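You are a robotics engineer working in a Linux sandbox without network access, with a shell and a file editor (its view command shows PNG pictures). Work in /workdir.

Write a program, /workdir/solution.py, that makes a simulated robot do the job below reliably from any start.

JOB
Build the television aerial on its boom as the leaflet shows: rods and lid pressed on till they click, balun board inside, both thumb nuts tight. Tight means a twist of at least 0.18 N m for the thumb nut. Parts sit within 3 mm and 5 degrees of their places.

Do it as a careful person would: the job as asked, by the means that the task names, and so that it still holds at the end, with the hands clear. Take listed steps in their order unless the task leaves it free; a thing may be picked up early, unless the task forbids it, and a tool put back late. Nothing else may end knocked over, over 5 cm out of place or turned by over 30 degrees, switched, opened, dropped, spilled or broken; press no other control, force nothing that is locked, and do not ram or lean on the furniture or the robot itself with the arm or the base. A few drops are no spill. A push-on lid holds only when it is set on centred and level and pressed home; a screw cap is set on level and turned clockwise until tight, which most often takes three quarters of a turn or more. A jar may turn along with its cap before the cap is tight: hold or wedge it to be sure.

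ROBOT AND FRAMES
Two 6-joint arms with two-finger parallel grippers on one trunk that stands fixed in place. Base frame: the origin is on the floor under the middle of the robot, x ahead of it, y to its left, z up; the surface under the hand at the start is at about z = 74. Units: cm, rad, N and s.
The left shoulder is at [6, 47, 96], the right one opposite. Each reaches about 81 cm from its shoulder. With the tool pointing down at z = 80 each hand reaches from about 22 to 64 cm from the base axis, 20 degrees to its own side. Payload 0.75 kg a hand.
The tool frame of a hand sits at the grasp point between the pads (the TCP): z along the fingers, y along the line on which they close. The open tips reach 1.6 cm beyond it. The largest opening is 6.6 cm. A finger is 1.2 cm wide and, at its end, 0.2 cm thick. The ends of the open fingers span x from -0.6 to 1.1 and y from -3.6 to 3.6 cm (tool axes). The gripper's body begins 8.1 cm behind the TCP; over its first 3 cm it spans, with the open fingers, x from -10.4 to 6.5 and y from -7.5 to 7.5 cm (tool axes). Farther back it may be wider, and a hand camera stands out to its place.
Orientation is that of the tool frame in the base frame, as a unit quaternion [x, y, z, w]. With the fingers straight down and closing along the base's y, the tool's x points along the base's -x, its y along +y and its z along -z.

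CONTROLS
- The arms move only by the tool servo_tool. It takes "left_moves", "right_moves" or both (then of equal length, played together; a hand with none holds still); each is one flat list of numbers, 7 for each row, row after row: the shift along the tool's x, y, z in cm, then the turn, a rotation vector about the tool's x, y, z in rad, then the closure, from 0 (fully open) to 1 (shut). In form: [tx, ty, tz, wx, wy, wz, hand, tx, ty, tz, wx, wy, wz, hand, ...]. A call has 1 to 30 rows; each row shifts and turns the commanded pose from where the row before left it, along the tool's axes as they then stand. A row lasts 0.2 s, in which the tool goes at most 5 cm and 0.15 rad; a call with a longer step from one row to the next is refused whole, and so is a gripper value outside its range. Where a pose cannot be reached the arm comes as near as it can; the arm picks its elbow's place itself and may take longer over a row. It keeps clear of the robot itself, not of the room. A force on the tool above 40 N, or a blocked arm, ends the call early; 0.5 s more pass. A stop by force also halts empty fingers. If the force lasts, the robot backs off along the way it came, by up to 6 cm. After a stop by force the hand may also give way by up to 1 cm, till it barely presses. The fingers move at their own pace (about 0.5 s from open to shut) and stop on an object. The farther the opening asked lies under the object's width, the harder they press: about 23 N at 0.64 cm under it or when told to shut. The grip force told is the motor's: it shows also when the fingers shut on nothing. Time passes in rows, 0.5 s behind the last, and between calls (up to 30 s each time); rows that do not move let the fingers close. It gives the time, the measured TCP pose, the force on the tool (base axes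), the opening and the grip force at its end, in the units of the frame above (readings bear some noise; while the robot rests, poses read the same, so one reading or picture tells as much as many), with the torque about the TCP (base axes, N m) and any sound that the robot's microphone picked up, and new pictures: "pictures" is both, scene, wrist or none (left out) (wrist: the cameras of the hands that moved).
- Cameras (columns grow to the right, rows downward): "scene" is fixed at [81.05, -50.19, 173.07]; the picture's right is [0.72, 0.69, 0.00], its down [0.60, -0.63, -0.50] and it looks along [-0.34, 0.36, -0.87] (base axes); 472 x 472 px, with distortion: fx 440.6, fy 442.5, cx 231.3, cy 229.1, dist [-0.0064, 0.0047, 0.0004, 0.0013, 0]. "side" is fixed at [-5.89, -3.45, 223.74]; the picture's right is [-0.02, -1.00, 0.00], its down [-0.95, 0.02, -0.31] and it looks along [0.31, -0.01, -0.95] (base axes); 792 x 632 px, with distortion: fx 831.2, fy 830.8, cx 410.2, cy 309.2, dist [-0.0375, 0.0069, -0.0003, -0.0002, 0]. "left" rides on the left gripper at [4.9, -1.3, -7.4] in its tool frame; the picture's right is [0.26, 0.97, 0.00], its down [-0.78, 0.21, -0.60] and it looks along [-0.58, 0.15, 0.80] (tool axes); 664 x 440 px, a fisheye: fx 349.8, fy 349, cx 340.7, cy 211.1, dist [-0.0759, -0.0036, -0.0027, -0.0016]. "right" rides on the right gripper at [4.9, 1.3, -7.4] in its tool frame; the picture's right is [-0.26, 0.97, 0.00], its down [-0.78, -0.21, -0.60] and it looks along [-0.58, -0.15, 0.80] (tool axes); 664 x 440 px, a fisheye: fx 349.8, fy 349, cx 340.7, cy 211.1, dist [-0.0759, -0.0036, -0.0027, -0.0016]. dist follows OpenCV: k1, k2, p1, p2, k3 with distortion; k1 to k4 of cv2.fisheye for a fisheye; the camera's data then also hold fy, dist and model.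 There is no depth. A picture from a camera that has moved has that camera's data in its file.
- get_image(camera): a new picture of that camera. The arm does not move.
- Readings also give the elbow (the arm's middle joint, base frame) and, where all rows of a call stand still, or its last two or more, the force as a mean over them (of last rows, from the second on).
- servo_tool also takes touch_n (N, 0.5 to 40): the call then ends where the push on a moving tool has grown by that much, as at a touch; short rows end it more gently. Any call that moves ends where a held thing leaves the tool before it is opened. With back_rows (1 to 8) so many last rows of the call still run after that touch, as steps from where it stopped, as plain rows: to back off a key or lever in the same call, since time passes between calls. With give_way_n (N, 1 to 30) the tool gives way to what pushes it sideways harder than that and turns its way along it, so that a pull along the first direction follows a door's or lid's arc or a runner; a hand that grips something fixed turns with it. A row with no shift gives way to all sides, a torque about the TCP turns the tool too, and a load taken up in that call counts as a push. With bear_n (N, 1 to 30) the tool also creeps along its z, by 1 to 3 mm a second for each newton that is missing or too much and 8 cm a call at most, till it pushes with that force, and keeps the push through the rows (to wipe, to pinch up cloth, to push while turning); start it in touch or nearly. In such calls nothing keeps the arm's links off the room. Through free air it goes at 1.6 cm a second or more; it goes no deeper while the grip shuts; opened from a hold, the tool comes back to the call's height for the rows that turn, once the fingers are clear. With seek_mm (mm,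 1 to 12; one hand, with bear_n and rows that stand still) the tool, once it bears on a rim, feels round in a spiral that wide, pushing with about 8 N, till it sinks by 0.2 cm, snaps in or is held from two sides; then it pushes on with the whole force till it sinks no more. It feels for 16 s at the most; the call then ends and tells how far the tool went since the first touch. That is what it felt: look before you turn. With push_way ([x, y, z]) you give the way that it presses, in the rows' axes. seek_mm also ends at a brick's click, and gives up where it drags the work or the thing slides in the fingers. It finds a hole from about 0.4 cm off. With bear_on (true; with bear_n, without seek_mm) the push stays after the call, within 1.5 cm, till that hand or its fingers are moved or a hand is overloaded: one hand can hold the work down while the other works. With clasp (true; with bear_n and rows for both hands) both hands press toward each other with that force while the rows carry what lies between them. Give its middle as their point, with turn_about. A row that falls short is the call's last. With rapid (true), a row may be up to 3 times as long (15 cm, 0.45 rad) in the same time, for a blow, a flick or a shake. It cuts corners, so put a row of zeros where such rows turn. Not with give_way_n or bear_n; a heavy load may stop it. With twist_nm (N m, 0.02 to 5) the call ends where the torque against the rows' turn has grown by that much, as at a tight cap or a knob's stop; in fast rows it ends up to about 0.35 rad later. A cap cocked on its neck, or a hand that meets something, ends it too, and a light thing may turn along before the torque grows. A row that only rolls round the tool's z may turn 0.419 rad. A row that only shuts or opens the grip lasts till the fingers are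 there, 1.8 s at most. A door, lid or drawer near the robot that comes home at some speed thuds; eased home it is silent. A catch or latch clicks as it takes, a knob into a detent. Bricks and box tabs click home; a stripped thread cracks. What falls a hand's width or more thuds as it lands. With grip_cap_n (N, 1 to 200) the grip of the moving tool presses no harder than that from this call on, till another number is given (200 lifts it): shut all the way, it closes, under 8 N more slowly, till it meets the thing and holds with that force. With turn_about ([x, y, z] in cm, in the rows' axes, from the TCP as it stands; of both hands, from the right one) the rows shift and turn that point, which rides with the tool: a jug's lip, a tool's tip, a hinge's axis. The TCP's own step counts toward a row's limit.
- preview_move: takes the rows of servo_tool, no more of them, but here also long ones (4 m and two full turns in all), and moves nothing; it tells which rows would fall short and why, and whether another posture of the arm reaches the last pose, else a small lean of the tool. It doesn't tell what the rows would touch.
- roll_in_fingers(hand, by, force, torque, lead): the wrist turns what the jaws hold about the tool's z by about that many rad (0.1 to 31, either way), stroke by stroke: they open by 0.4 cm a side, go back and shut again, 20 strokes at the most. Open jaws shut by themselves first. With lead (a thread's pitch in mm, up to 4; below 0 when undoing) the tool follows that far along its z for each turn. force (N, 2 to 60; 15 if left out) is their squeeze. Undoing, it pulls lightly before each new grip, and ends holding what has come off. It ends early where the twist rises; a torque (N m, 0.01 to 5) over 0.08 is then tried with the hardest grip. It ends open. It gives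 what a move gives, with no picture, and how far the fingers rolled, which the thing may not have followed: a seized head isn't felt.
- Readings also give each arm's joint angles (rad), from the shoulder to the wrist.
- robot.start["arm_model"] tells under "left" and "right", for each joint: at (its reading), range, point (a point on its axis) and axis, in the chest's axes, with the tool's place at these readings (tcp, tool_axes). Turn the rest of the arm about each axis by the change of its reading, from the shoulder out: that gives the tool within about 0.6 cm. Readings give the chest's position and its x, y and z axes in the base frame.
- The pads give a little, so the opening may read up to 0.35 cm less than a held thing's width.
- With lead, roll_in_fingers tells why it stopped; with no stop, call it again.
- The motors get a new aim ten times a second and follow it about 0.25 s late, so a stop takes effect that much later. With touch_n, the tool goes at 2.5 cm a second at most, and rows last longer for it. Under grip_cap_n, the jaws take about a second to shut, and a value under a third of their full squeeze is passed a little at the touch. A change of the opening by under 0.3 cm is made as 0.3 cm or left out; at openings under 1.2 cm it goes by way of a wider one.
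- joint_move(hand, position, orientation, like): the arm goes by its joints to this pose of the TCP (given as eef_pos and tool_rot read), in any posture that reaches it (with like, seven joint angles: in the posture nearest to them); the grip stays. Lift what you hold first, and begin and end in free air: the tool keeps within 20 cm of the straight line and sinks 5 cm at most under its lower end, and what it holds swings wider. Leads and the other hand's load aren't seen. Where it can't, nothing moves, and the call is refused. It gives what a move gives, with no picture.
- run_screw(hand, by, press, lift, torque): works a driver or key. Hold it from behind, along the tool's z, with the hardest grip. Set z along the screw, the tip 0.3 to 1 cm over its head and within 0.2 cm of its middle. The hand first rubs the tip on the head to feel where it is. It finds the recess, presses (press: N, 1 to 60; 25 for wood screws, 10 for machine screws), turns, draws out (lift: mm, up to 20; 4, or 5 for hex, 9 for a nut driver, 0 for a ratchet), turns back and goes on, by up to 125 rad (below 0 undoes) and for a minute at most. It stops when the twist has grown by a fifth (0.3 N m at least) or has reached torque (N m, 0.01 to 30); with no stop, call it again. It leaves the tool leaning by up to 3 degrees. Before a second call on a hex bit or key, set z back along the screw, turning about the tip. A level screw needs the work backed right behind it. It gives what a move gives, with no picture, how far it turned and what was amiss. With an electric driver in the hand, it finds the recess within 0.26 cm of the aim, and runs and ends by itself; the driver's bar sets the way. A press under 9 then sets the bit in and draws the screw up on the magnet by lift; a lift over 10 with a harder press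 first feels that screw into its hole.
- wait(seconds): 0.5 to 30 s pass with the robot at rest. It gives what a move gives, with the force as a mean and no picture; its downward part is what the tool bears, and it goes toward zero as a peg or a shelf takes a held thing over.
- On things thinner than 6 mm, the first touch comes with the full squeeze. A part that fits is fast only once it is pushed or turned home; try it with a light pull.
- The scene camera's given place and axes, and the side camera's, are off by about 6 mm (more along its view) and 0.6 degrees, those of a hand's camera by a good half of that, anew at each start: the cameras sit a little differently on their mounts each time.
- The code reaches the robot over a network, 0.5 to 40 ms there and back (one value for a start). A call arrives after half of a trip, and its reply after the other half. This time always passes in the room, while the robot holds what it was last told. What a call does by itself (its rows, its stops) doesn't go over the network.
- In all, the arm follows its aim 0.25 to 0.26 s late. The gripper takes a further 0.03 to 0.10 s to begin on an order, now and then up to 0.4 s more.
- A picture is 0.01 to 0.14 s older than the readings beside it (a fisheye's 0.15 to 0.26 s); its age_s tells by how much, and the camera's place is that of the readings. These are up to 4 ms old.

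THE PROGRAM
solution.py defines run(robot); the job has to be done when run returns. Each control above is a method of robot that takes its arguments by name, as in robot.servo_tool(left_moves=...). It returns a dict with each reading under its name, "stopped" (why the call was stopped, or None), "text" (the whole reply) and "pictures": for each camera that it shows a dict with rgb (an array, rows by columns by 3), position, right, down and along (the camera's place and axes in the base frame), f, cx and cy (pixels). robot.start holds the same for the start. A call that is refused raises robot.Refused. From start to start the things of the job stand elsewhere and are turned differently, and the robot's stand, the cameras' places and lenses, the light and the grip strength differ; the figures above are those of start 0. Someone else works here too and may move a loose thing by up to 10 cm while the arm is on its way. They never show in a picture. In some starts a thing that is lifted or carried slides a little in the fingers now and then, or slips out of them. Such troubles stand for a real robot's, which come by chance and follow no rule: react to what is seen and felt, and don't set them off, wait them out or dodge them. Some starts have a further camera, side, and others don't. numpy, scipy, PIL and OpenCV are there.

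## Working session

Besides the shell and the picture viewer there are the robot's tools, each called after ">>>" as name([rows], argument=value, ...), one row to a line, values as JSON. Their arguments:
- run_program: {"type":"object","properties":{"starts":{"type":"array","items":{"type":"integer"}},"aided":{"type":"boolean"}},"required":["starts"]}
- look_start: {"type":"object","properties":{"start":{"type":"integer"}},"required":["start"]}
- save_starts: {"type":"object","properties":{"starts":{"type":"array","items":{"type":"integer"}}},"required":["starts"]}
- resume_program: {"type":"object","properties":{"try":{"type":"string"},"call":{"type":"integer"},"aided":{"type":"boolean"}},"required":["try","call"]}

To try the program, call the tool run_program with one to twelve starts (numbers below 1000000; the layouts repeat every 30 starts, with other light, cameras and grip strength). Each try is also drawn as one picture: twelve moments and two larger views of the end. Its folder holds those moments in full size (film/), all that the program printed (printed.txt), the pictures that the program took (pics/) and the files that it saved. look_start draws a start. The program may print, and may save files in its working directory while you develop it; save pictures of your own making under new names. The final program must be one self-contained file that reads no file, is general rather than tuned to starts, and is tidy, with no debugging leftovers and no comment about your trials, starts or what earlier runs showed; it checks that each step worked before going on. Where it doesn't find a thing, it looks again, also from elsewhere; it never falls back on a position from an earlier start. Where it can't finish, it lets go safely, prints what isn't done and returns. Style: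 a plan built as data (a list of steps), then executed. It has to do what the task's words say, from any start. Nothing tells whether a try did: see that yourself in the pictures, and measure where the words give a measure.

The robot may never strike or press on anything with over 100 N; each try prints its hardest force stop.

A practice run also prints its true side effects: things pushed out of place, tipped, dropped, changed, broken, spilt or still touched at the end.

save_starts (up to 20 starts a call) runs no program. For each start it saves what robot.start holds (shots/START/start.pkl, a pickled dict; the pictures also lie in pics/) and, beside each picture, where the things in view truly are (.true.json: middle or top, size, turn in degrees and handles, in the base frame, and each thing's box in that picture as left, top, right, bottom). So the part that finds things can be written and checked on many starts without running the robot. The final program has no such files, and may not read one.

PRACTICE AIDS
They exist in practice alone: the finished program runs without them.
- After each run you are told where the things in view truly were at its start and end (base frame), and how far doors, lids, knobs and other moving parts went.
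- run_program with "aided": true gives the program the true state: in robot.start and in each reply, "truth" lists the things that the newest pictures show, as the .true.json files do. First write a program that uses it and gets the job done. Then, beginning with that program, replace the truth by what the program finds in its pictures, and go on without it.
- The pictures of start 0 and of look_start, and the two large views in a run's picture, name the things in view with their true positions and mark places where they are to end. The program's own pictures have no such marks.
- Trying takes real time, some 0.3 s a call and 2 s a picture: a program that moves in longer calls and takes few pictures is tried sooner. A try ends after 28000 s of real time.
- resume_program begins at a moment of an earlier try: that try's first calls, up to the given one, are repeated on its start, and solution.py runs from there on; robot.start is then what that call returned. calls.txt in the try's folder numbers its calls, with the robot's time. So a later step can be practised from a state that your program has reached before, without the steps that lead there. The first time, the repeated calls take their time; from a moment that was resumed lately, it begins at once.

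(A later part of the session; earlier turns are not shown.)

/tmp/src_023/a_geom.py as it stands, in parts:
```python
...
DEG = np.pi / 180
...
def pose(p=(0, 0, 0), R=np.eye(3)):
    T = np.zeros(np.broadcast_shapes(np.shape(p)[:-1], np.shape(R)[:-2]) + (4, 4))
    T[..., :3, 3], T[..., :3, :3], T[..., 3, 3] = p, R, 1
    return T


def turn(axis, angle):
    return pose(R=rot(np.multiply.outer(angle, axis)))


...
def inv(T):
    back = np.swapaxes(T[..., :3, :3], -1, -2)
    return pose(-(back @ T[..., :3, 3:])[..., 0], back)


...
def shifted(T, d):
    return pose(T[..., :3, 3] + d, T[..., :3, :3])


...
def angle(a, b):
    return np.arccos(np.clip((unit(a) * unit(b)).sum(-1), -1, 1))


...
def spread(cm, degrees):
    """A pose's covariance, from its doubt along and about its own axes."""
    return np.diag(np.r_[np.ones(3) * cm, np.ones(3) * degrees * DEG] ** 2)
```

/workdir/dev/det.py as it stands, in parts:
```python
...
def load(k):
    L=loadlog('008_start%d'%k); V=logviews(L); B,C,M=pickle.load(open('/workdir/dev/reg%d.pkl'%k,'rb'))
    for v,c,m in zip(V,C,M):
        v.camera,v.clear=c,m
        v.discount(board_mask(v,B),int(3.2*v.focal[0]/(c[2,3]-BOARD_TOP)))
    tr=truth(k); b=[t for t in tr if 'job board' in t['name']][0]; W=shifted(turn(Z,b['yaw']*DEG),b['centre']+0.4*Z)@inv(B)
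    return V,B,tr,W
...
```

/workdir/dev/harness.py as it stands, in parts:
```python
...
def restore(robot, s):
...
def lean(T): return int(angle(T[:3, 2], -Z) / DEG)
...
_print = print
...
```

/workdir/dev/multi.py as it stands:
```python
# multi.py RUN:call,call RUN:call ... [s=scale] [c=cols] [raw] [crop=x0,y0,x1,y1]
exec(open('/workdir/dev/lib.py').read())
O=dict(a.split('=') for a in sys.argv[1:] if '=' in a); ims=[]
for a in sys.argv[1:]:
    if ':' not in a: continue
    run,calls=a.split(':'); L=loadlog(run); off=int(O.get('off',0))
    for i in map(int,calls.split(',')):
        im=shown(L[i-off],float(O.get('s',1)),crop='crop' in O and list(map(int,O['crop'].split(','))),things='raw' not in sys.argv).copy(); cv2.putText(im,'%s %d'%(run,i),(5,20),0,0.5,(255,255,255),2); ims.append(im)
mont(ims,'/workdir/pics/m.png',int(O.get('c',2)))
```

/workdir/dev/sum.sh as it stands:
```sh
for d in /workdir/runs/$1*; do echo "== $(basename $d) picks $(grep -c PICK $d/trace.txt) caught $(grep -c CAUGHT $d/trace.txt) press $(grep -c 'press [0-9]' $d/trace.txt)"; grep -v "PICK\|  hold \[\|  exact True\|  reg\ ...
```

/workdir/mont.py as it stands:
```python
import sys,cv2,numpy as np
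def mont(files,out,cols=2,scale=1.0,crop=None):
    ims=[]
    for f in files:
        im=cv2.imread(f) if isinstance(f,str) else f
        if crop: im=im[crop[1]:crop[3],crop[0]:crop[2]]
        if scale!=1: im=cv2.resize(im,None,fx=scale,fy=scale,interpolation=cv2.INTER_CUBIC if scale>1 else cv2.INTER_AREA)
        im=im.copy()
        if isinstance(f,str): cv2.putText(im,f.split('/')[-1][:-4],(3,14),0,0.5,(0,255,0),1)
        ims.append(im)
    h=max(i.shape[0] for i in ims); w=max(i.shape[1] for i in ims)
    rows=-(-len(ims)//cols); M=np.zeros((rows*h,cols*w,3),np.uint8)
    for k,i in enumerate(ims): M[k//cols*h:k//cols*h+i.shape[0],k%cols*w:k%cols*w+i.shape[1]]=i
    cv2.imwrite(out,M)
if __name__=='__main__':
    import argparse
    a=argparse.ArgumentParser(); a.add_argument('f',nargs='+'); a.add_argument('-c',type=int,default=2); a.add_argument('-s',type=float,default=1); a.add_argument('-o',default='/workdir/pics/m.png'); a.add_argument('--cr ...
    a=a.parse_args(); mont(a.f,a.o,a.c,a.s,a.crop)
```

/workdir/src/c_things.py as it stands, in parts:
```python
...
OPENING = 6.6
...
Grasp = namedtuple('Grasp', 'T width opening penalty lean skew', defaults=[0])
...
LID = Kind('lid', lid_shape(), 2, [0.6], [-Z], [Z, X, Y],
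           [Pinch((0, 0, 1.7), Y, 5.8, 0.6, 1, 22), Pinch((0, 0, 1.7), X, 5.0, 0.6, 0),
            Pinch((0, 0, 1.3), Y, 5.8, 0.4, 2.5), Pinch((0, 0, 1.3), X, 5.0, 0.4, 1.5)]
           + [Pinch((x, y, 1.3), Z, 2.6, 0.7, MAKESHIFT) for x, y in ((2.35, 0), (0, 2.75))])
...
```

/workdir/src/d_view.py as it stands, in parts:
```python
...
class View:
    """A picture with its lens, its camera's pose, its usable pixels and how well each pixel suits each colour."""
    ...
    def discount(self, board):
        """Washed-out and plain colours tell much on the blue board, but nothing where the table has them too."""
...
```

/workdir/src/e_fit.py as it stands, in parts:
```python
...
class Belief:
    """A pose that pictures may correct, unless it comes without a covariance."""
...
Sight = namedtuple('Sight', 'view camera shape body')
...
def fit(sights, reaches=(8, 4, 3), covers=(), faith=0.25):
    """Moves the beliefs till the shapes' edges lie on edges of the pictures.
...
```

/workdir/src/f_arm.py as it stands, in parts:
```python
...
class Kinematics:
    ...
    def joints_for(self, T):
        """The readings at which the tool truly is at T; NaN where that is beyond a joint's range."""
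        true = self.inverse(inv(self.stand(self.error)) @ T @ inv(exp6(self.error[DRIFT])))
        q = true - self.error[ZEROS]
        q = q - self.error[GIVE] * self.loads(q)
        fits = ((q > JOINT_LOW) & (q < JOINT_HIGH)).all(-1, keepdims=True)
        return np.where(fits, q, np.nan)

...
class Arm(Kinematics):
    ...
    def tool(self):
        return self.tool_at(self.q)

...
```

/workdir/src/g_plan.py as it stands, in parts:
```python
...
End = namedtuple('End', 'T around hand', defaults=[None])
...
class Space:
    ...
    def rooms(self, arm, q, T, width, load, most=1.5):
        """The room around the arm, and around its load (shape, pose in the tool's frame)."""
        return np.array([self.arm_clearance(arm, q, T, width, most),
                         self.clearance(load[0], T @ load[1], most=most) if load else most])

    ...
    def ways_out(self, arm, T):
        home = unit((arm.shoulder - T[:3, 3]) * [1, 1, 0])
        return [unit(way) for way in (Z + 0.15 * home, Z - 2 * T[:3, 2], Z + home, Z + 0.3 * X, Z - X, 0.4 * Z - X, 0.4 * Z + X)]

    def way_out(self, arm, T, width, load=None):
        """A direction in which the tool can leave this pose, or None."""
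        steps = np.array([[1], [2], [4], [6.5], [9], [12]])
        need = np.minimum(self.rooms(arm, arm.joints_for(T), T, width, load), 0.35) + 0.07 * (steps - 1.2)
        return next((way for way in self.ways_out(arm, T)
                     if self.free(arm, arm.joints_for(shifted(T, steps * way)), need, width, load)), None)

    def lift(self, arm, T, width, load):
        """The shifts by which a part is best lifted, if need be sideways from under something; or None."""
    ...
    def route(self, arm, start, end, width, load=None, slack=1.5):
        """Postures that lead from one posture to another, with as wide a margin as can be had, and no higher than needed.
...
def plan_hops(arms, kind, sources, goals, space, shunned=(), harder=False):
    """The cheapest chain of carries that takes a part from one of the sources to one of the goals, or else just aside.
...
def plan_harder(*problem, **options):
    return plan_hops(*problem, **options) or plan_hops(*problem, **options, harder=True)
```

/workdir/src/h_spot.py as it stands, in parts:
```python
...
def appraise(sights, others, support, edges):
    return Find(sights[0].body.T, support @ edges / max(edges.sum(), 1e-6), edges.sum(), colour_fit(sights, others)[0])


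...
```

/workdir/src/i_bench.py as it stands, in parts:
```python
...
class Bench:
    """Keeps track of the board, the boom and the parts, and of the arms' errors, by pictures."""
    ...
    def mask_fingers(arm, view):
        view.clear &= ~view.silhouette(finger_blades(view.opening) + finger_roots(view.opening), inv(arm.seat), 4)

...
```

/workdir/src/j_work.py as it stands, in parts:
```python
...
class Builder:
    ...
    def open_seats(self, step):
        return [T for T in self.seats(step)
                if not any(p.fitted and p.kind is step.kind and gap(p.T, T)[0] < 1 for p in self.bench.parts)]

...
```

```bash
cd /workdir; sh dev/sum.sh 032 60 | cut -c1-130
```

```text
== 032_start125 picks 44 caught 0 press 19
120 304 DROP short rod [-4.76 -1.59  3.82]
123 308 press on the four short rods: dropped on purpose
129 321 stock 14
271 601 DROP long rod [ 0.21 -0.17  2.06]
274 606 press on the four long rods: dropped on purpose
280 617 stock 14
485 1031 DROP dipole [0.61 2.04 2.04]
488 1035 set the dipole on its stud: dropped on purpose
494 1045 stock 14
497 1070   exact False [0.0 0.0 0.0|0.0 0.0 0.0] sup 0.07 fill 0.50 n 332
497 1070 set the dipole on its stud: the dipole is not where it lay
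501 1085 stock 13
506 1106 stock 13
511 1126 stock 14
528 1183   exact False [0.0 0.0 0.0|0.0 0.0 0.0] sup 0.08 fill 0.30 n 382
528 1183 set the dipole on its stud: the dipole is not where it lay
532 1198 stock 14
618 1383 STOP stopped in row 19 (right hand): the torque grew by the amount asked; the commanded pose is now the measured one
634 1397 twists True 0.08 [0.2  0.25 0.26 0.19 0.14 0.24 0.29 0.37]
662 1459 DROP balun board [-0.17 -0.01  3.19]
665 1464 lay the balun board in: dropped on purpose
671 1475 stock 13
676 1492 stock 13
681 1506 stock 13
686 1524 stock 13
690 1538 stock 13
695 1554 stock 13
700 1574 stock 13
705 1593 stock 13
710 1608 stock 13
714 1620 stock 13
719 1641 stock 14
722 1662   exact False [0.0 0.0 0.0|0.0 0.0 0.0] sup 0.28 fill 0.26 n 111
722 1662 lay the balun board in: the balun board is not where it lay
727 1678 stock 13
731 1692 stock 13
736 1707 stock 14
738 1720   exact False [0.0 0.0 0.0|0.0 0.0 0.0] sup 0.19 fill 0.18 n 107
738 1720 lay the balun board in: the balun board is not where it lay
742 1731 stock 13
747 1747 stock 14
747 1747 lay the balun board in: no way to bring a balun board to its place
751 1780 stock 13
756 1799 stock 13
760 1819 stock 13
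764 1839 stock 13
769 1854 stock 13
773 1869 stock 13
778 1888 stock 13
782 1903 stock 13
787 1919 stock 13
792 1935 stock 13
798 1958 stock 13
803 1976 stock 14
806 1995   exact False [0.0 0.0 0.0|0.0 0.0 0.0] sup 0.01 fill 0.13 n 126
806 1995 lay the balun board in: the balun board is not where it lay
810 2010 stock 13
815 2026 stock 13
820 2045 stock 13
825 2059 stock 13
== 032_start128 picks 39 caught 0 press 26
70 207 DROP short rod [ 0.28 -3.48  2.62]
73 211 press on the four short rods: dropped on purpose
79 222 stock 14
81 236 press on the four short rods: the short rod lies differently
239 522 DROP long rod [-0.58  0.53  3.88]
242 526 press on the four long rods: dropped on purpose
248 539 stock 14
289 621 stock 14
463 946 DROP dipole [-0.13  0.16  1.74]
466 951 set the dipole on its stud: dropped on purpose
472 961 stock 13
477 982 stock 13
482 1002 stock 13
486 1028 stock 13
491 1044 stock 13
495 1069 stock 13
500 1099 stock 14
502 1114   exact False [0.0 0.0 0.0|0.0 0.0 0.0] sup 0.13 fill 0.60 n 384
502 1114 set the dipole on its stud: the dipole is not where it lay
506 1126 stock 14
608 1319 STOP stopped in row 18 (right hand): the torque grew by the amount asked; the commanded pose is now the measured one
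622 1331 twists True 0.07 [-0.01  0.13  0.18  0.16  0.25  0.16  0.34  0.31]
651 1385 DROP balun board [0.43 4.36 1.7 ]
654 1390 lay the balun board in: dropped on purpose
660 1400 stock 14
834 1716 STOP stopped in row 11 (right hand): the torque grew by the amount asked; the commanded pose is now the measured one
842 1723 twists False 0.08 [-0.04 -0.06 -0.08 -0.02 -0.02 -0.06  0.27  0.32]
846 1726 STOP stopped in row 2 (right hand): the torque grew by the amount asked; the commanded pose is now the measured one
854 1732 twists True 0.08 [-0.06 -0.01 -0.04 -0.07 -0.06  0.18  0.29  0.33]
== 032_start133 picks 38 caught 0 press 21
53 154 press on the four short rods: the dipole lies differently
366 724   exact False [0.0 0.0 0.0|0.0 0.0 0.0] sup 0.13 fill 0.42 n 294
366 724 set the dipole on its stud: the dipole is not where it lay
370 741 stock 14
378 761 set the dipole on its stud: no free way
379 763   hold None w 3.25
379 763 set the dipole on its stud: no free way
380 766   hold None w 3.25
380 766 set the dipole on its stud: no free way
386 783 stock 14
392 802 set the dipole on its stud: no free way
393 804 set the dipole on its stud: no free way
394 807 set the dipole on its stud: no free way
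400 824 stock 14
438 904 DROP dipole [0.07 0.63 1.97]
441 909 set the dipole on its stud: dropped on purpose
447 922 stock 14
530 1106 STOP stopped in row 19 (right hand): the torque grew by the amount asked; the commanded pose is now the measured one
545 1119 twists True 0.09 [0.18 0.17 0.09 0.19 0.22 0.24 0.27 0.33]
559 1144 DROP balun board [-2.22  4.08  3.82]
560 1146 SOUND heard thud
562 1148 lay the balun board in: dropped on purpose
568 1161 stock 14
639 1314 DROP lid [0.16 0.17 2.45]
642 1318 press on the lid: dropped on purpose
648 1328 stock 14
679 1388 DROP reflector [-0.08  0.05  3.43]
682 1392 set the reflector on its stud: dropped on purpose
688 1402 stock 14
688 1402 set the reflector on its stud: no way to bring a reflector to its place
692 1433 stock 14
692 1433 set the reflector on its stud: no way to bring a reflector to its place
696 1463 stock 14
703 1487 set the reflector on its stud: no free way
704 1488 set the reflector on its stud: no free way
705 1491 set the reflector on its stud: no free way
711 1506 stock 14
716 1532 set the reflector on its stud: no free way
717 1534 set the reflector on its stud: no free way
718 1537 set the reflector on its stud: no free way
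724 1553 stock 14
724 1553 set the reflector on its stud: no way to bring a reflector to its place
728 1589 stock 14
728 1589 set the reflector on its stud: no way to bring a reflector to its place
732 1626 stock 14
732 1626 set the reflector on its stud: no way to bring a reflector to its place
736 1667 stock 14
736 1667 set the reflector on its stud: no way to bring a reflector to its place
736 1667 Not done: set the reflector on its stud; tighten the reflector's thumb nut
== 032_start139 picks 55 caught 9 press 22
39 127 stock 14
41 160 press on the four short rods: the long rod lies differently
47 179 press on the four short rods: missed the long rod
49 193 press on the four short rods: the long rod lies differently
212 550 DROP short rod [-0.36 -0.14  3.27]
214 553 press on the four short rods: dropped on purpose
220 565 stock 14
323 764 press on the four long rods: the long rod lies differently
534 1191 STOP stopped in row 19 (right hand): the torque grew by the amount asked; the commanded pose is now the measured one
547 1203 twists True 0.07 [-0.04 -0.06  0.12  0.12  0.15  0.24  0.29  0.3 ]
576 1264 DROP balun board [-2.11  0.48  2.07]
579 1268 lay the balun board in: dropped on purpose
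585 1279 stock 13
589 1297 stock 13
594 1316 stock 13
599 1330 stock 13
604 1347 stock 14
606 1355 lay the balun board in: the balun board lies differently
608 1363   exact False [0.0 0.0 0.0|0.0 0.0 0.0] sup 0.11 fill 0.48 n 100
608 1363 lay the balun board in: the balun board is not where it lay
612 1377 stock 14
655 1471 DROP lid [ 4.07 -1.64  2.49]
658 1475 press on the lid: dropped on purpose
664 1488 stock 14
717 1587 press on the lid: the lid does not go on
748 1635 press on the lid: the lid does not go on
783 1686 press on the lid: the lid does not go on
805 1730 press on the lid: the lid lies differently
886 1909 DROP reflector [ 5.43 -2.64  3.01]
889 1913 set the reflector on its stud: dropped on purpose
895 1924 stock 14
904 1949 set the reflector on its stud: no free way
905 1952 set the reflector on its stud: no free way
906 1957 set the reflector on its stud: no free way
912 1972 stock 14
918 1996 set the reflector on its stud: no free way
919 1999 set the reflector on its stud: no free way
920 2004 set the reflector on its stud: no free way
926 2020 stock 14
932 2045 set the reflector on its stud: no free way
933 2048 set the reflector on its stud: no free way
934 2052 set the reflector on its stud: no free way
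940 2069 stock 14
946 2093 set the reflector on its stud: no free way
947 2096 set the reflector on its stud: no free way
948 2101 set the reflector on its stud: no free way
948 2101 Not done: set the reflector on its stud; tighten the reflector's thumb nut
```

```bash
cd /workdir && export OMP_NUM_THREADS=1 && awk '$1>=360 && $1<=410' runs/032_start133/trace.txt | cut -c1-150; echo; awk '$1>=655 && $1<=912' runs/032_start139/trace.txt | cut -c1-150;  python3 dev/multi.py 032_start133:366,372,379,388,698 032_start139:606,666,676,698,704,897,905 s=0.9 c=3
```

```text
363 711 FITTED [0.5 -0.5 -0.0|-0.6 0.3 0.3] [  0.87 133.29   0.8 ]
363 711 PICK dipole left at [52. 27.] lean 55 49 w 2.6 to [49. 29. 75.]
366 724   exact False [0.0 0.0 0.0|0.0 0.0 0.0] sup 0.13 fill 0.42 n 294
366 724 set the dipole on its stud: the dipole is not where it lay
370 741 stock 14
370 741 PICK dipole left at [48. 25.] lean 60 59 w 3.42 to [ 34. -23.  75.]
372 753   exact True [0.4 -0.8 -0.4|0.2 -0.0 0.1] sup 0.73 fill 0.69 n 195
378 761 set the dipole on its stud: no free way
379 763   hold None w 3.25
379 763 set the dipole on its stud: no free way
380 766   hold None w 3.25
380 766 set the dipole on its stud: no free way
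386 783 stock 14
386 783 PICK dipole left at [49. 25.] lean 60 59 w 3.42 to [ 34. -23.  75.]
388 795   exact True [0.4 -1.7 -0.1|0.3 0.2 -0.0] sup 0.76 fill 0.68 n 187
392 802 set the dipole on its stud: no free way
393 804   hold [0.6 0.2 -0.6|-0.3 -0.7 -0.0] sup 0.69 fill 0.50 n 150 w 3.25
393 804 set the dipole on its stud: no free way
394 807   hold [0.2 0.0 -0.3|-0.1 -0.1 0.0] sup 0.66 fill 0.52 n 151 w 3.25
394 807 set the dipole on its stud: no free way
400 824 stock 14
400 824 PICK dipole left at [49. 25.] lean 0 0 w 2.6 to [46. 29. 75.]
402 837   exact True [-0.5 -0.2 0.7|0.1 0.7 0.3] sup 0.83 fill 0.97 n 270
409 846   hold [0.3 0.0 -0.4|-0.1 0.0 0.0] sup 0.94 fill 0.94 n 215 w 2.55

655 1471   hold [0.8 0.1 0.1|-0.1 -0.1 0.2] sup 0.99 fill 0.96 n 160 w 5.7
655 1471 DROP lid [ 4.07 -1.64  2.49]
658 1475 press on the lid: dropped on purpose
664 1488 stock 14
664 1488 PICK lid right at [ 51. -37.] lean 0 0 w 2.6 to [ 57. -51.  77.]
666 1501   exact True [-0.6 -0.3 -0.0|0.4 -0.5 0.2] sup 0.98 fill 0.93 n 152
672 1513   hold [-0.2 0.2 1.5|0.7 0.4 0.4] sup 0.99 fill 0.96 n 165 w 2.48
675 1517 PICK lid right at [ 57. -51.] lean 39 50 w 5.8 to [ 57. -52.  75.]
677 1523   exact True [-0.7 0.1 -0.1|-0.4 0.4 0.2] sup 1.00 fill 0.98 n 118
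685 1541   hold [0.2 0.2 -0.5|-0.2 0.1 0.3] sup 0.99 fill 0.93 n 161 w 5.7
688 1546 PICK lid right at [ 56. -53.] lean 0 0 w 5.8 to [ 44. -25.  84.]
690 1552   exact True [-0.4 -0.5 1.3|0.3 0.2 -0.2] sup 0.99 fill 0.98 n 119
700 1571   hold [-0.3 0.2 0.9|-0.0 -0.1 -0.1] sup 0.99 fill 0.94 n 159 w 5.7
704 1575 CAUGHT 4 [-1.5 2.9 20.1|1.1 0.3 0.1] [-2.8 -2.  14. ]
706 1576   hold [0.0 0.1 0.0|-0.0 0.0 -0.0] sup 0.99 fill 0.95 n 159 w 5.7
710 1580 CAUGHT 4 [-2.4 4.5 20.3|1.2 0.8 0.2] [-0.6 -0.7 20.2]
712 1582   hold [0.0 0.0 -0.0|-0.0 0.1 0.0] sup 1.00 fill 0.96 n 159 w 5.7
716 1586 CAUGHT 4 [-2.9 5.4 20.2|1.3 0.7 -0.1] [ 2.6  1.2 22.9]
717 1587 press on the lid: the lid does not go on
718 1588   hold [-0.0 0.0 -0.1|-0.1 0.1 0.0] sup 1.00 fill 0.96 n 159 w 5.7
720 1593   hold [0.2 -0.0 -0.1|-0.0 0.3 0.0] sup 1.00 fill 0.97 n 159 w 5.7
724 1598 PICK lid right at [ 35. -35.] lean 0 0 w 5.8 to [ 44. -25.  84.]
726 1607   exact True [-0.2 -0.1 0.5|-0.2 -0.5 0.2] sup 0.99 fill 0.88 n 121
731 1618   hold [-0.1 0.2 0.9|0.1 -0.2 -0.2] sup 1.00 fill 0.97 n 160 w 5.7
735 1622 CAUGHT 4 [-1.9 4.4 20.4|1.2 0.8 0.0] [-2.1 -0.8 14.5]
737 1624   hold [-0.0 0.0 -0.0|0.0 -0.2 -0.0] sup 1.00 fill 0.96 n 160 w 5.7
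741 1628 CAUGHT 4 [-2.2 4.6 20.0|1.2 0.6 0.0] [-1.2 -0.6 17. ]
743 1630   hold [-0.0 0.0 -0.1|0.0 -0.3 -0.0] sup 0.99 fill 0.96 n 160 w 5.7
747 1634 CAUGHT 4 [-2.9 4.5 20.0|1.2 1.0 -0.1] [ 2.3  2.4 23. ]
748 1635 press on the lid: the lid does not go on
749 1636   hold [-0.0 -0.0 -0.3|0.2 -0.9 -0.0] sup 0.99 fill 0.96 n 161 w 5.7
751 1644   hold [0.1 -0.1 0.2|0.2 0.3 0.1] sup 0.98 fill 0.96 n 160 w 5.7
756 1650 PICK lid right at [ 54. -34.] lean 0 0 w 5.8 to [ 44. -25.  84.]
758 1653   exact True [0.6 -0.5 1.1|-0.4 -0.6 -0.1] sup 0.99 fill 0.95 n 119
766 1669   hold [-0.2 0.2 0.5|0.0 -0.1 -0.1] sup 0.98 fill 0.97 n 159 w 5.7
770 1673 CAUGHT 4 [-1.6 4.7 20.2|1.2 0.8 -0.4] [-1.  -1.3 18.5]
772 1674   hold [-0.0 0.0 -0.1|0.0 -0.3 -0.0] sup 0.99 fill 0.97 n 159 w 5.7
776 1679 CAUGHT 4 [-2.4 5.4 20.0|1.6 0.7 0.1] [ 2.6  1.  18.9]
778 1680   hold [-0.0 -0.0 -0.1|0.1 -0.7 0.0] sup 0.99 fill 0.96 n 159 w 5.7
782 1685 CAUGHT 4 [-3.2 5.4 20.2|1.5 1.1 0.1] [ 2.9  0.8 21.7]
783 1686 press on the lid: the lid does not go on
784 1686   hold [-0.1 0.0 -0.2|0.1 -0.9 0.0] sup 0.99 fill 0.97 n 160 w 5.7
786 1694   hold [0.1 -0.1 0.2|0.1 0.2 0.1] sup 1.00 fill 0.95 n 160 w 5.7
791 1700 PICK lid right at [ 53. -34.] lean 0 0 w 5.0 to [ 54. -35.  75.]
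793 1707   exact True [0.5 -0.0 0.6|0.1 -0.3 0.1] sup 1.00 fill 0.96 n 116
799 1719   hold [0.1 0.2 0.7|-0.1 -0.1 0.2] sup 1.00 fill 0.98 n 154 w 4.88
803 1724 PICK lid right at [ 54. -34.] lean 20 20 w 5.8 to [ 44. -25.  84.]
805 1730   exact True [-0.3 0.3 25.1|-179.7 0.0 0.4] sup 0.98 fill 0.93 n 195
805 1730 press on the lid: the lid lies differently
805 1730 PICK lid right at [ 54. -34.] lean 0 0 w 5.0 to [ 56. -52.  77.]
807 1744   exact True [0.5 0.3 -1.4|-0.4 0.3 -0.1] sup 0.78 fill 0.97 n 202
813 1761   hold [-0.1 0.1 0.8|0.1 0.1 0.1] sup 0.88 fill 0.99 n 264 w 4.88
816 1766 PICK lid right at [ 56. -52.] lean 50 40 w 5.0 to [ 55. -54.  78.]
818 1772   exact True [-0.6 0.1 -0.8|0.4 0.2 -0.4] sup 0.95 fill 0.97 n 197
826 1790   hold [-0.9 0.1 0.3|-0.3 -0.1 0.1] sup 0.89 fill 0.98 n 268 w 4.88
829 1795 PICK lid right at [ 55. -54.] lean 0 0 w 5.0 to [ 57. -51.  78.]
831 1801   exact True [-0.3 -0.6 -0.7|0.3 0.1 -0.4] sup 0.91 fill 0.96 n 164
837 1816   hold [0.5 0.0 0.6|-0.1 0.5 0.0] sup 0.90 fill 0.97 n 231 w 4.88
840 1820 PICK lid right at [ 57. -51.] lean 39 50 w 5.0 to [ 57. -53.  75.]
843 1830   exact True [-0.9 -0.6 0.3|-0.5 -0.4 0.2] sup 1.00 fill 0.97 n 113
853 1850   hold [-1.2 -0.0 -0.0|0.1 1.9 0.3] sup 0.99 fill 0.88 n 154 w 4.92
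858 1856 PICK lid right at [ 56. -53.] lean 20 20 w 5.8 to [ 44. -25.  84.]
861 1868   exact True [0.3 -1.3 -0.5|0.1 -0.3 0.0] sup 0.99 fill 0.79 n 136
869 1881   hold [-0.7 0.1 -0.1|-0.1 -0.1 -0.1] sup 0.94 fill 0.93 n 157 w 5.7
872 1885 gate 3 [0.4 0.7 1.8|0.1 -0.1 -0.2] [-0.3 -0.7  2.8]
873 1886 press 6 [0.1 0.7 1.1|0.2 -0.0 -0.3] [0.02, -0.38, 9.47]
874 1888 SOUND heard snap
874 1888 press 14 [-0.2 0.4 0.5|0.1 0.1 -0.1] [-0.51, -1.15, 16.61]
878 1892 FITTED [-0.2 -0.2 1.5|0.1 0.5 0.0] [  0.98 119.69   0.94]
878 1892 PICK reflector right at [ 48. -45.] lean 0 0 w 1.8 to [ 45. -33.  78.]
880 1898   exact True [0.9 -0.5 -0.8|0.3 -0.5 -0.1] sup 0.80 fill 0.96 n 278
886 1909   hold [0.0 -0.0 0.1|0.6 -0.0 0.0] sup 0.80 fill 0.89 n 290 w 1.7
886 1909 DROP reflector [ 5.43 -2.64  3.01]
889 1913 set the reflector on its stud: dropped on purpose
895 1924 stock 14
895 1924 PICK reflector right at [ 46. -47.] lean 29 30 w 2.6 to [ 50. -45.  76.]
897 1940   exact True [-0.8 -0.2 0.4|-0.0 1.1 -0.2] sup 0.90 fill 0.96 n 549
904 1949 set the reflector on its stud: no free way
905 1952   hold [-0.2 0.2 0.2|-0.2 -0.4 -0.1] sup 0.78 fill 0.94 n 537 w 2.52
905 1952 set the reflector on its stud: no free way
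906 1957   hold [0.0 0.0 -0.0|-0.0 0.1 -0.0] sup 0.80 fill 0.94 n 537 w 2.52
906 1957 set the reflector on its stud: no free way
912 1972 stock 14
912 1972 PICK reflector right at [ 46. -47.] lean 29 30 w 2.6 to [ 50. -45.  76.]Traceback (most recent call last):
  File "/workdir/dev/multi.py", line 8, in <module>
    im=shown(L[i-off],float(O.get('s',1)),crop='crop' in O and list(map(int,O['crop'].split(','))),things='raw' not in sys.argv).copy(); cv2.putText(im,'%s %d'%(run,i),(5,20),0,0.5,(255,255,255),2); ims.append(im)
       ~~~~~^^^^^^^^^^^^^^^^^^^^^^^^^^^^^^^^^^^^^^^^^^^^^^^^^^^^^^^^^^^^^^^^^^^^^^^^^^^^^^^^^^^^^^^^^^^^^^^^^^^^^^^^^^^^^^^^^^^^
  File "<string>", line 49, in shown
IndexError: list index out of range
```

View /workdir/runs/032_start139/film.png

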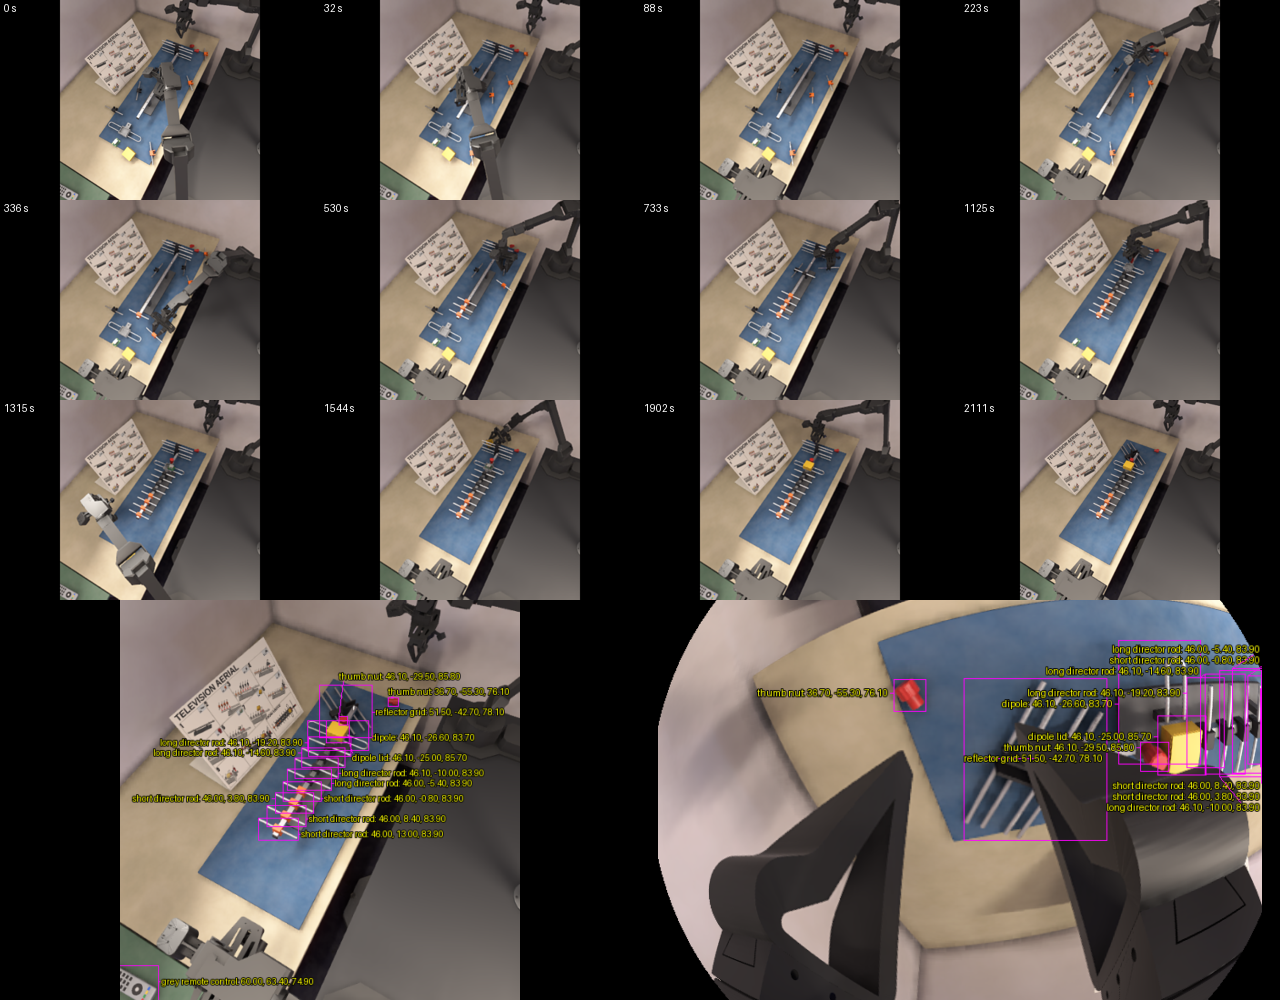

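```bash
cd /workdir && export OMP_NUM_THREADS=1 && cat > /tmp/i.py <<'EOF'
exec(open('/workdir/dev/lib.py').read())
for a in sys.argv[1:]:
    run,k=a.split(':'); S=pickle.load(open('/workdir/runs/%s/states.pkl'%run,'rb')); k=int(k)
    _print(run,[(j,S[j]['at']) for j in S if abs(j-k)<12]); b=restore(None,S[k]); arm,part=b.active,b.held; part.T=arm.tool@b.hold
    width, space = round(float(arm.width) + 0.1, 1), b.bench.space(part); load=(part.kind.shape,b.hold)
    source = End(part.T, None, (arm, Grasp(inv(b.hold), width, min(width + 1.2, OPENING), 0, None)))
    goals = [End(T, space) for step in b.plan if step.kind is part.kind for T in b.open_seats(step)]
    chain = plan_hops(b.arms, part.kind, [source], goals, space) or plan_harder(b.arms, part.kind, [source], [], space)
    hop=chain.hops[0]; _print([(h.arm.side,h.target[:3,3].round(),lean(h.target@h.grasp.T)) for h in chain.hops])
    _print('start q',arm.q,'rooms',space.rooms(arm,arm.q,arm.tool,width,load),'way',space.way_out(arm,arm.tool,width,load),'lift',space.lift(arm,arm.tool,width,load))
    way = space.way_out(arm, hop.target @ hop.grasp.T, hop.grasp.width, load); T=shifted(hop.target@inv(b.hold),2*(Z if way is None else way)); q=arm.joints_for(T)
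    _print('end q',q,'rooms',space.rooms(arm,q,T,width,load),'way',way)
    sh=space.lift(arm,arm.tool,width,load); lift=arm.joints_for(shifted(arm.tool,np.outer([1,2],Z) if sh is None else sh))
    for st in (arm.q,lift[-1]):
        t=time.time(); r=space.route(arm,st,q,width,load); _print('route',r and len(r),'%.1f s'%(time.time()-t))
    for way in space.ways_out(arm,arm.tool):
        P=shifted(arm.tool,np.outer([1,2,3,6,9,12,18],way)); Q=arm.joints_for(P)
        _print(way,[None if np.isnan(x).any() else tuple(float(v) for v in space.rooms(arm,x,p,width,load).round(1)) for x,p in zip(Q,P)])
EOF
python3 /tmp/i.py 032_start133:378 032_start139:904 032_start133:703
```

```text
032_start133 [(370, 'advance'), (378, 'hold'), (379, 'hold'), (386, 'advance')]
[('left', array([ 34., -23.,  75.]), 59), ('right', array([ 46., -20.,  82.]), 9)]
start q [ 1.04  0.8   1.77 -1.16  1.15  2.48] rooms [0.38 0.06] way None lift None
end q [ 1.1   0.87  1.5   2.61  0.29 -2.71] rooms [0.71 1.5 ] way [-0.28  0.65  0.71]
route None 0.6 s
route None 0.7 s
[-0.12  0.09  0.99] [(-0.1, 1.0), (-0.0, 1.5), (0.1, 1.5), (-0.5, 1.5), (0.4, 0.8), (1.5, 1.5), (1.5, 1.5)]
[-0.54 -0.37  0.76] [(0.1, 0.8), (-0.0, 1.5), (-0.0, 1.5), (1.1, 0.1), (1.5, -0.2), (1.5, 0.0), (1.5, 1.5)]
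[-0.56  0.43  0.71] [(0.2, 0.8), (0.6, 1.5), (0.8, 1.5), (1.0, 1.5), (1.5, 1.5), (1.5, 1.5), (1.5, 1.5)]
[0.29 0.   0.96] [(-0.4, 1.0), (-0.6, 1.5), (-0.8, 1.5), (-1.0, -0.1), (-0.3, -0.1), (1.5, 1.5), (1.5, 1.5)]
[-0.71  0.    0.71] [(0.3, 0.8), (0.5, 1.5), (0.9, 1.5), (1.5, 1.5), (1.5, 1.5), (1.5, 1.5), (1.5, 1.5)]
[-0.93  0.    0.37] [(0.6, 0.4), (0.8, 0.8), (1.3, 1.2), (1.5, 1.5), (0.9, 1.5), (-0.7, 1.5), (-1.7, 1.5)]
[0.93 0.   0.37] [(-0.1, 0.4), (-0.8, 0.8), (-1.4, 1.2), (-2.1, 1.5), (-2.2, 1.5), (-1.8, 1.5), (-1.7, 1.5)]
032_start139 [(895, 'advance'), (904, 'hold'), (905, 'hold'), (912, 'advance')]
[('right', array([ 50., -45.,  76.]), 30), ('right', array([ 46., -46.,  75.]), 49), ('right', array([ 45., -33.,  78.]), 0)]
start q [-0.09  0.55  1.95  0.88  0.56 -1.77] rooms [0.87 0.12] way [0.93 0.   0.37] lift [[0.93 0.   0.37]
 [1.86 0.   0.74]]
end q [ 0.18  0.7   1.53 -0.58  1.19  2.31] rooms [1.5 1.5] way [-0.15  0.01  0.99]
route None 1.7 s
route None 1.8 s
[-0.15 -0.01  0.99] [(0.9, 1.1), (0.8, 1.5), (1.4, 1.5), (1.5, -0.3), (1.5, -0.3), (1.5, 1.5), (1.5, 1.5)]
[-0.21 -0.27  0.94] [(1.0, 1.1), (1.2, 1.5), (1.5, 1.5), (1.5, -0.0), (1.5, -0.1), (1.5, 1.5), (1.5, 1.5)]
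[-0.7  -0.06  0.71] [(0.9, 0.8), (0.9, 1.5), (1.1, 1.5), (1.5, 0.9), (1.5, -0.7), (1.5, 0.2), (1.5, 1.5)]
[0.29 0.   0.96] [(1.2, 1.1), (1.4, 1.5), (1.5, 1.5), (1.5, -0.1), (1.5, 0.6), (1.5, 1.5), (1.5, 1.5)]
[-0.71  0.    0.71] [(0.9, 0.8), (0.9, 1.5), (0.9, 1.5), (1.5, 0.9), (1.5, -0.8), (1.5, -0.0), (1.5, 1.5)]
[-0.93  0.    0.37] [(0.9, 0.5), (0.8, 0.9), (1.4, 1.2), (1.5, 1.4), (1.5, 1.5), (1.5, 0.7), (1.5, 1.5)]
[0.93 0.   0.37] [(1.2, 0.5), (1.5, 0.9), (1.5, 1.2), (1.5, 1.5), (1.5, 1.5), (1.5, 1.2), (1.5, -0.6)]
032_start133 [(692, 'advance'), (696, 'advance'), (703, 'hold'), (704, 'hold')]
[('right', array([ 38., -37.,  75.]), 39), ('right', array([ 46., -29.,  78.]), 0)]
start q [0.25 0.4  1.84 0.46 0.85 1.53] rooms [ 0.52 -0.08] way None lift None
end q [0.02 0.13 2.58 1.73 0.45 0.73] rooms [1.5 1.5] way [-0.14 -0.04  0.99]
route None 0.9 s
route None 0.6 s
[-0.14 -0.06  0.99] [(0.4, -0.1), (1.1, -0.2), (1.5, -0.1), (1.5, 0.1), (1.5, 1.5), (1.5, 1.5), (1.5, 1.5)]
[ 0.   -0.27  0.96] [(0.5, 0.0), (1.0, 0.0), (1.5, 0.0), (1.5, 0.5), (1.5, 1.5), (1.5, 1.5), (1.5, 1.5)]
[-0.65 -0.28  0.71] [(0.1, -0.2), (0.7, -0.1), (1.3, -0.1), (1.5, -0.3), (1.5, -0.1), (1.5, 1.5), (1.5, 1.5)]
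[0.29 0.   0.96] [(0.3, -0.2), (1.1, -0.2), (1.5, -0.3), (1.5, 0.4), (1.5, 1.5), (1.5, 1.5), (1.5, 1.5)]
[-0.71  0.    0.71] [(0.1, -0.1), (0.6, -0.1), (1.2, 0.0), (1.5, -0.3), (1.5, 1.5), (1.5, 1.5), (1.5, 1.5)]
[-0.93  0.    0.37] [(-0.0, -0.2), (0.2, -0.2), (0.7, -0.2), (1.5, 0.1), (1.5, -0.2), (1.5, -0.3), (1.5, 1.5)]
[0.93 0.   0.37] [(0.1, -0.2), (0.2, -0.2), (0.7, -0.2), (1.5, 0.1), (1.5, -0.2), (1.5, -0.2), (1.5, 1.5)]
```

```bash
cd /workdir && export OMP_NUM_THREADS=1 && cat > dev/lidflip.py <<'EOF'
# lidflip.py RUN... : the lid in the hand and lying, as it was believed and upside down
exec(open('/workdir/dev/lib.py').read())
def notes(e):
    N = {}
    for n in e['notes']: N.update(n)
    return N
flip = pose(1.3 * Z) @ turn(X, np.pi) @ pose(-1.3 * Z)
for run in sys.argv[1:]:
    L = pickle.load(open('/workdir/runs/%s/log.pkl' % run, 'rb'))
    for i, e in enumerate(L):
        N = notes(e); what = N.get('hold') or N.get('part')
        if not what or what[0] != 'lid' or 'camera' not in N: continue
        p = dict(e['r']['pictures'][N['view']]); p['rgb'] = cv2.imdecode(p['rgb'], 1); v = View(p); v.camera = N['camera']; v.opening = e['r'][N['view'] + '_width']
        class A: seat = N['seat']
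        Bench.mask_fingers(A, v); v.discount(N['board'])
        T = v.camera @ inv(N['seat']) @ what[1] if 'hold' in N else what[1]; out = []
        for P in T, T @ flip:
            s = [Sight(v, Belief(v.camera), LID.shape, Belief(P, spread(.1, 1)))]; out.append(appraise(s, [], *fit(s, (5, 4, 3), faith=.1)))
        tr = [t['tilt'] for t in e['r'].get('truth') or [] if t['name'] == 'dipole lid']
        a, b = sorted(out, key=lambda f: f.edges)
        _print(run, i, 'hold' if 'hold' in N else 'lying', 'true tilt', tr, 'believed', int(angle(T[:3, 2], Z) / DEG), [np.round(f[1:3], 2).tolist() for f in out], 'extra %.0f: %.2f' % (b.edges - a.edges, (b.edges * b.support - a.edges * a.support) / (b.edges - a.edges)))
EOF
python3 dev/lidflip.py 032_start139 032_start133 032_start128 030_start117 030_start118 030_start119 030_start114 030_start112 028_start81 028_start85 028_start86 027_start31
```

```text
032_start139 635 lying true tilt [15] believed 14 [[1.0, 119.07], [0.59, 199.01]] extra 80: -0.02
032_start139 641 hold true tilt [1] believed 0 [[0.99, 136.89], [0.63, 219.61]] extra 83: 0.03
032_start139 647 lying true tilt [0] believed 0 [[0.99, 118.28], [0.61, 201.06]] extra 83: 0.06
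032_start139 655 hold true tilt [0] believed 0 [[0.99, 132.2], [0.75, 218.33]] extra 86: 0.38
032_start139 666 lying true tilt [90] believed 89 [[0.98, 152.91], [0.97, 106.98]] extra 46: 1.00
032_start139 672 hold true tilt [91] believed 89 [[0.98, 128.26], [0.98, 97.45]] extra 31: 1.00
032_start139 677 lying true tilt [90] believed 90 [[1.0, 118.68], [0.8, 198.78]] extra 80: 0.50
032_start139 685 hold true tilt [180] believed 0 [[1.0, 118.23], [0.99, 195.28]] extra 77: 0.97
032_start139 690 lying true tilt [180] believed 0 [[0.99, 119.14], [0.76, 202.31]] extra 83: 0.42
032_start139 700 hold true tilt [180] believed 0 [[0.99, 131.77], [0.88, 214.81]] extra 83: 0.72
032_start139 706 hold true tilt [179] believed 1 [[0.98, 131.83], [0.89, 213.84]] extra 82: 0.73
032_start139 712 hold true tilt [179] believed 1 [[0.99, 131.87], [0.89, 213.89]] extra 82: 0.72
032_start139 718 hold true tilt [179] believed 1 [[1.0, 131.94], [0.9, 213.92]] extra 82: 0.73
032_start139 720 hold true tilt [178] believed 1 [[1.0, 132.16], [0.92, 215.22]] extra 83: 0.79
032_start139 726 lying true tilt [180] believed 0 [[0.99, 121.14], [0.74, 205.82]] extra 85: 0.37
032_start139 731 hold true tilt [179] believed 0 [[0.99, 130.79], [0.87, 217.08]] extra 86: 0.68
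032_start139 737 hold true tilt [178] believed 1 [[0.98, 131.87], [0.85, 218.29]] extra 86: 0.65
032_start139 743 hold true tilt [178] believed 1 [[0.99, 130.72], [0.86, 214.95]] extra 84: 0.67
032_start139 749 hold true tilt [179] believed 1 [[0.99, 130.69], [0.88, 216.6]] extra 86: 0.72
032_start139 751 hold true tilt [178] believed 1 [[0.99, 131.82], [0.81, 215.61]] extra 84: 0.52
032_start139 758 lying true tilt [180] believed 0 [[0.99, 119.9], [0.72, 203.61]] extra 84: 0.34
032_start139 766 hold true tilt [179] believed 0 [[0.98, 131.04], [0.85, 218.39]] extra 87: 0.65
032_start139 772 hold true tilt [178] believed 1 [[0.99, 131.02], [0.85, 216.27]] extra 85: 0.63
032_start139 778 hold true tilt [178] believed 1 [[0.99, 129.81], [0.85, 219.17]] extra 89: 0.66
032_start139 784 hold true tilt [179] believed 1 [[0.99, 130.81], [0.85, 218.3]] extra 87: 0.65
032_start139 786 hold true tilt [177] believed 2 [[1.0, 132.26], [0.81, 217.11]] extra 85: 0.51
032_start139 793 lying true tilt [180] believed 0 [[1.0, 116.38], [0.91, 199.72]] extra 83: 0.79
032_start139 799 hold true tilt [179] believed 0 [[1.0, 125.18], [0.9, 210.27]] extra 85: 0.75
032_start139 805 lying true tilt [180] believed 179 [[0.98, 195.53], [1.0, 119.83]] extra 76: 0.95
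032_start139 807 lying true tilt [180] believed 179 [[0.79, 202.7], [0.97, 117.99]] extra 85: 0.53
032_start139 813 hold true tilt [180] believed 179 [[0.87, 210.03], [1.0, 125.85]] extra 84: 0.68
032_start139 818 lying true tilt [180] believed 179 [[0.95, 197.47], [0.99, 116.93]] extra 81: 0.90
032_start139 826 hold true tilt [91] believed 90 [[0.87, 190.34], [0.99, 112.11]] extra 78: 0.70
032_start139 831 lying true tilt [90] believed 89 [[0.91, 164.82], [0.99, 109.26]] extra 56: 0.76
032_start139 837 hold true tilt [90] believed 90 [[0.93, 159.81], [0.99, 94.39]] extra 65: 0.84
032_start139 843 lying true tilt [90] believed 90 [[1.0, 113.56], [0.64, 192.7]] extra 79: 0.11
032_start139 853 hold true tilt [1] believed 2 [[0.98, 111.95], [0.58, 192.47]] extra 81: 0.02
032_start139 861 lying true tilt [0] believed 0 [[0.99, 136.3], [0.65, 223.17]] extra 87: 0.12
032_start139 869 hold true tilt [0] believed 0 [[0.93, 133.57], [0.69, 204.66]] extra 71: 0.24
032_start133 619 lying true tilt [0] believed 0 [[1.0, 116.78], [0.7, 190.48]] extra 74: 0.23
032_start133 626 hold true tilt [1] believed 0 [[0.97, 127.87], [0.89, 194.77]] extra 67: 0.73
032_start133 632 lying true tilt [0] believed 0 [[0.98, 122.15], [0.67, 208.62]] extra 86: 0.24
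032_start133 639 hold true tilt [0] believed 0 [[0.97, 135.25], [0.67, 226.68]] extra 91: 0.23
032_start133 650 lying true tilt [15] believed 15 [[0.98, 121.97], [0.57, 208.05]] extra 86: -0.01
032_start133 658 hold true tilt [1] believed 0 [[1.0, 134.51], [0.74, 224.12]] extra 90: 0.36
032_start128 683 lying true tilt [0] believed 0 [[0.99, 120.29], [0.58, 204.91]] extra 85: 0.00
032_start128 689 hold true tilt [1] believed 0 [[0.98, 134.1], [0.61, 222.75]] extra 89: 0.06
032_start128 696 lying true tilt [0] believed 0 [[0.99, 117.37], [0.59, 196.06]] extra 79: -0.01
032_start128 704 hold true tilt [0] believed 0 [[0.98, 131.26], [0.77, 209.34]] extra 78: 0.42
030_start117 764 lying true tilt [0] believed 0 [[1.0, 116.13], [0.91, 177.8]] extra 62: 0.74
030_start117 771 hold true tilt [1] believed 0 [[1.0, 111.4], [0.99, 164.46]] extra 53: 0.96
030_start117 777 lying true tilt [0] believed 0 [[1.0, 125.66], [0.6, 207.65]] extra 82: -0.00
030_start117 784 hold true tilt [2] believed 1 [[0.96, 140.08], [0.63, 222.0]] extra 82: 0.07
030_start118 623 lying true tilt [14] believed 12 [[0.9, 93.4], [0.47, 180.12]] extra 87: 0.01
030_start118 630 hold true tilt [2] believed 0 [[1.0, 93.37], [0.52, 184.43]] extra 91: 0.02
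030_start118 636 lying true tilt [0] believed 0 [[0.98, 119.46], [0.58, 203.37]] extra 84: 0.00
030_start118 641 hold true tilt [0] believed 0 [[0.99, 134.29], [0.64, 220.51]] extra 86: 0.09
030_start118 647 lying true tilt [0] believed 0 [[0.85, 119.29], [0.5, 203.86]] extra 85: 0.01
030_start118 655 hold true tilt [1] believed 0 [[0.96, 134.95], [0.59, 223.01]] extra 88: 0.02
030_start119 562 lying true tilt [10] believed 9 [[0.98, 115.41], [0.58, 197.87]] extra 82: 0.02
030_start119 567 hold true tilt [0] believed 0 [[0.98, 132.96], [0.61, 218.24]] extra 85: 0.05
030_start119 574 lying true tilt [0] believed 0 [[0.99, 121.19], [0.58, 206.56]] extra 85: -0.00
030_start119 580 hold true tilt [0] believed 0 [[0.98, 134.33], [0.77, 226.36]] extra 92: 0.46
030_start114 614 lying true tilt [10] believed 10 [[1.0, 93.0], [0.52, 179.08]] extra 86: -0.00
030_start114 623 hold true tilt [2] believed 2 [[0.99, 130.81], [0.69, 217.06]] extra 86: 0.23
030_start114 630 lying true tilt [0] believed 0 [[0.99, 118.25], [0.58, 201.15]] extra 83: -0.01
030_start114 636 hold true tilt [0] believed 0 [[1.0, 131.33], [0.75, 217.67]] extra 86: 0.38
030_start112 550 lying true tilt [12] believed 11 [[0.99, 117.06], [0.58, 199.52]] extra 82: 0.00
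030_start112 556 hold true tilt [1] believed 0 [[0.99, 132.8], [0.61, 220.94]] extra 88: 0.05
030_start112 562 lying true tilt [0] believed 0 [[1.0, 93.77], [0.52, 180.57]] extra 87: -0.00
030_start112 568 hold true tilt [5] believed 3 [[0.98, 134.88], [0.59, 222.61]] extra 88: -0.00
028_start81 602 lying true tilt [0] believed 0 [[1.0, 94.71], [0.55, 182.64]] extra 88: 0.06
028_start81 608 hold true tilt [1] believed 0 [[1.0, 135.16], [0.62, 227.25]] extra 92: 0.05
028_start81 615 lying true tilt [0] believed 0 [[0.99, 118.28], [0.58, 201.52]] extra 83: -0.00
028_start81 620 hold true tilt [1] believed 0 [[0.99, 132.48], [0.73, 221.0]] extra 89: 0.34
028_start85 661 lying true tilt [0] believed 0 [[0.99, 118.03], [0.58, 200.97]] extra 83: -0.00
028_start85 667 hold true tilt [1] believed 0 [[0.99, 133.95], [0.62, 220.82]] extra 87: 0.05
028_start85 675 lying true tilt [0] believed 0 [[1.0, 97.97], [0.52, 188.7]] extra 91: 0.00
028_start85 683 hold true tilt [1] believed 2 [[0.97, 138.84], [0.58, 230.02]] extra 91: -0.00
028_start86 621 lying true tilt [0] believed 0 [[0.99, 122.57], [0.59, 206.22]] extra 84: 0.01
028_start86 629 hold true tilt [1] believed 0 [[0.99, 137.07], [0.63, 220.5]] extra 83: 0.03
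028_start86 636 lying true tilt [0] believed 0 [[0.99, 117.93], [0.58, 201.11]] extra 83: -0.00
028_start86 647 hold true tilt [1] believed 0 [[1.0, 135.94], [0.74, 222.96]] extra 87: 0.34
027_start31 36 lying true tilt [0] believed 178 [[0.75, 184.4], [0.92, 116.96]] extra 67: 0.46
027_start31 44 hold true tilt [91] believed 88 [[0.89, 167.83], [0.9, 111.32]] extra 57: 0.88
027_start31 618 lying true tilt [90] believed 89 [[0.65, 196.41], [0.72, 117.87]] extra 79: 0.55
027_start31 621 lying true tilt [90] believed 91 [[1.0, 117.3], [0.63, 195.48]] extra 78: 0.08
027_start31 627 hold true tilt [1] believed 0 [[0.99, 118.99], [0.59, 200.15]] extra 81: 0.00
027_start31 633 lying true tilt [0] believed 0 [[1.0, 118.61], [0.59, 202.11]] extra 83: -0.00
027_start31 639 hold true tilt [1] believed 0 [[0.98, 134.65], [0.68, 223.08]] extra 88: 0.23
027_start31 647 lying true tilt [0] believed 0 [[0.99, 114.78], [0.58, 195.45]] extra 81: 0.00
027_start31 656 hold true tilt [1] believed 0 [[0.99, 127.26], [0.74, 211.96]] extra 85: 0.37
```

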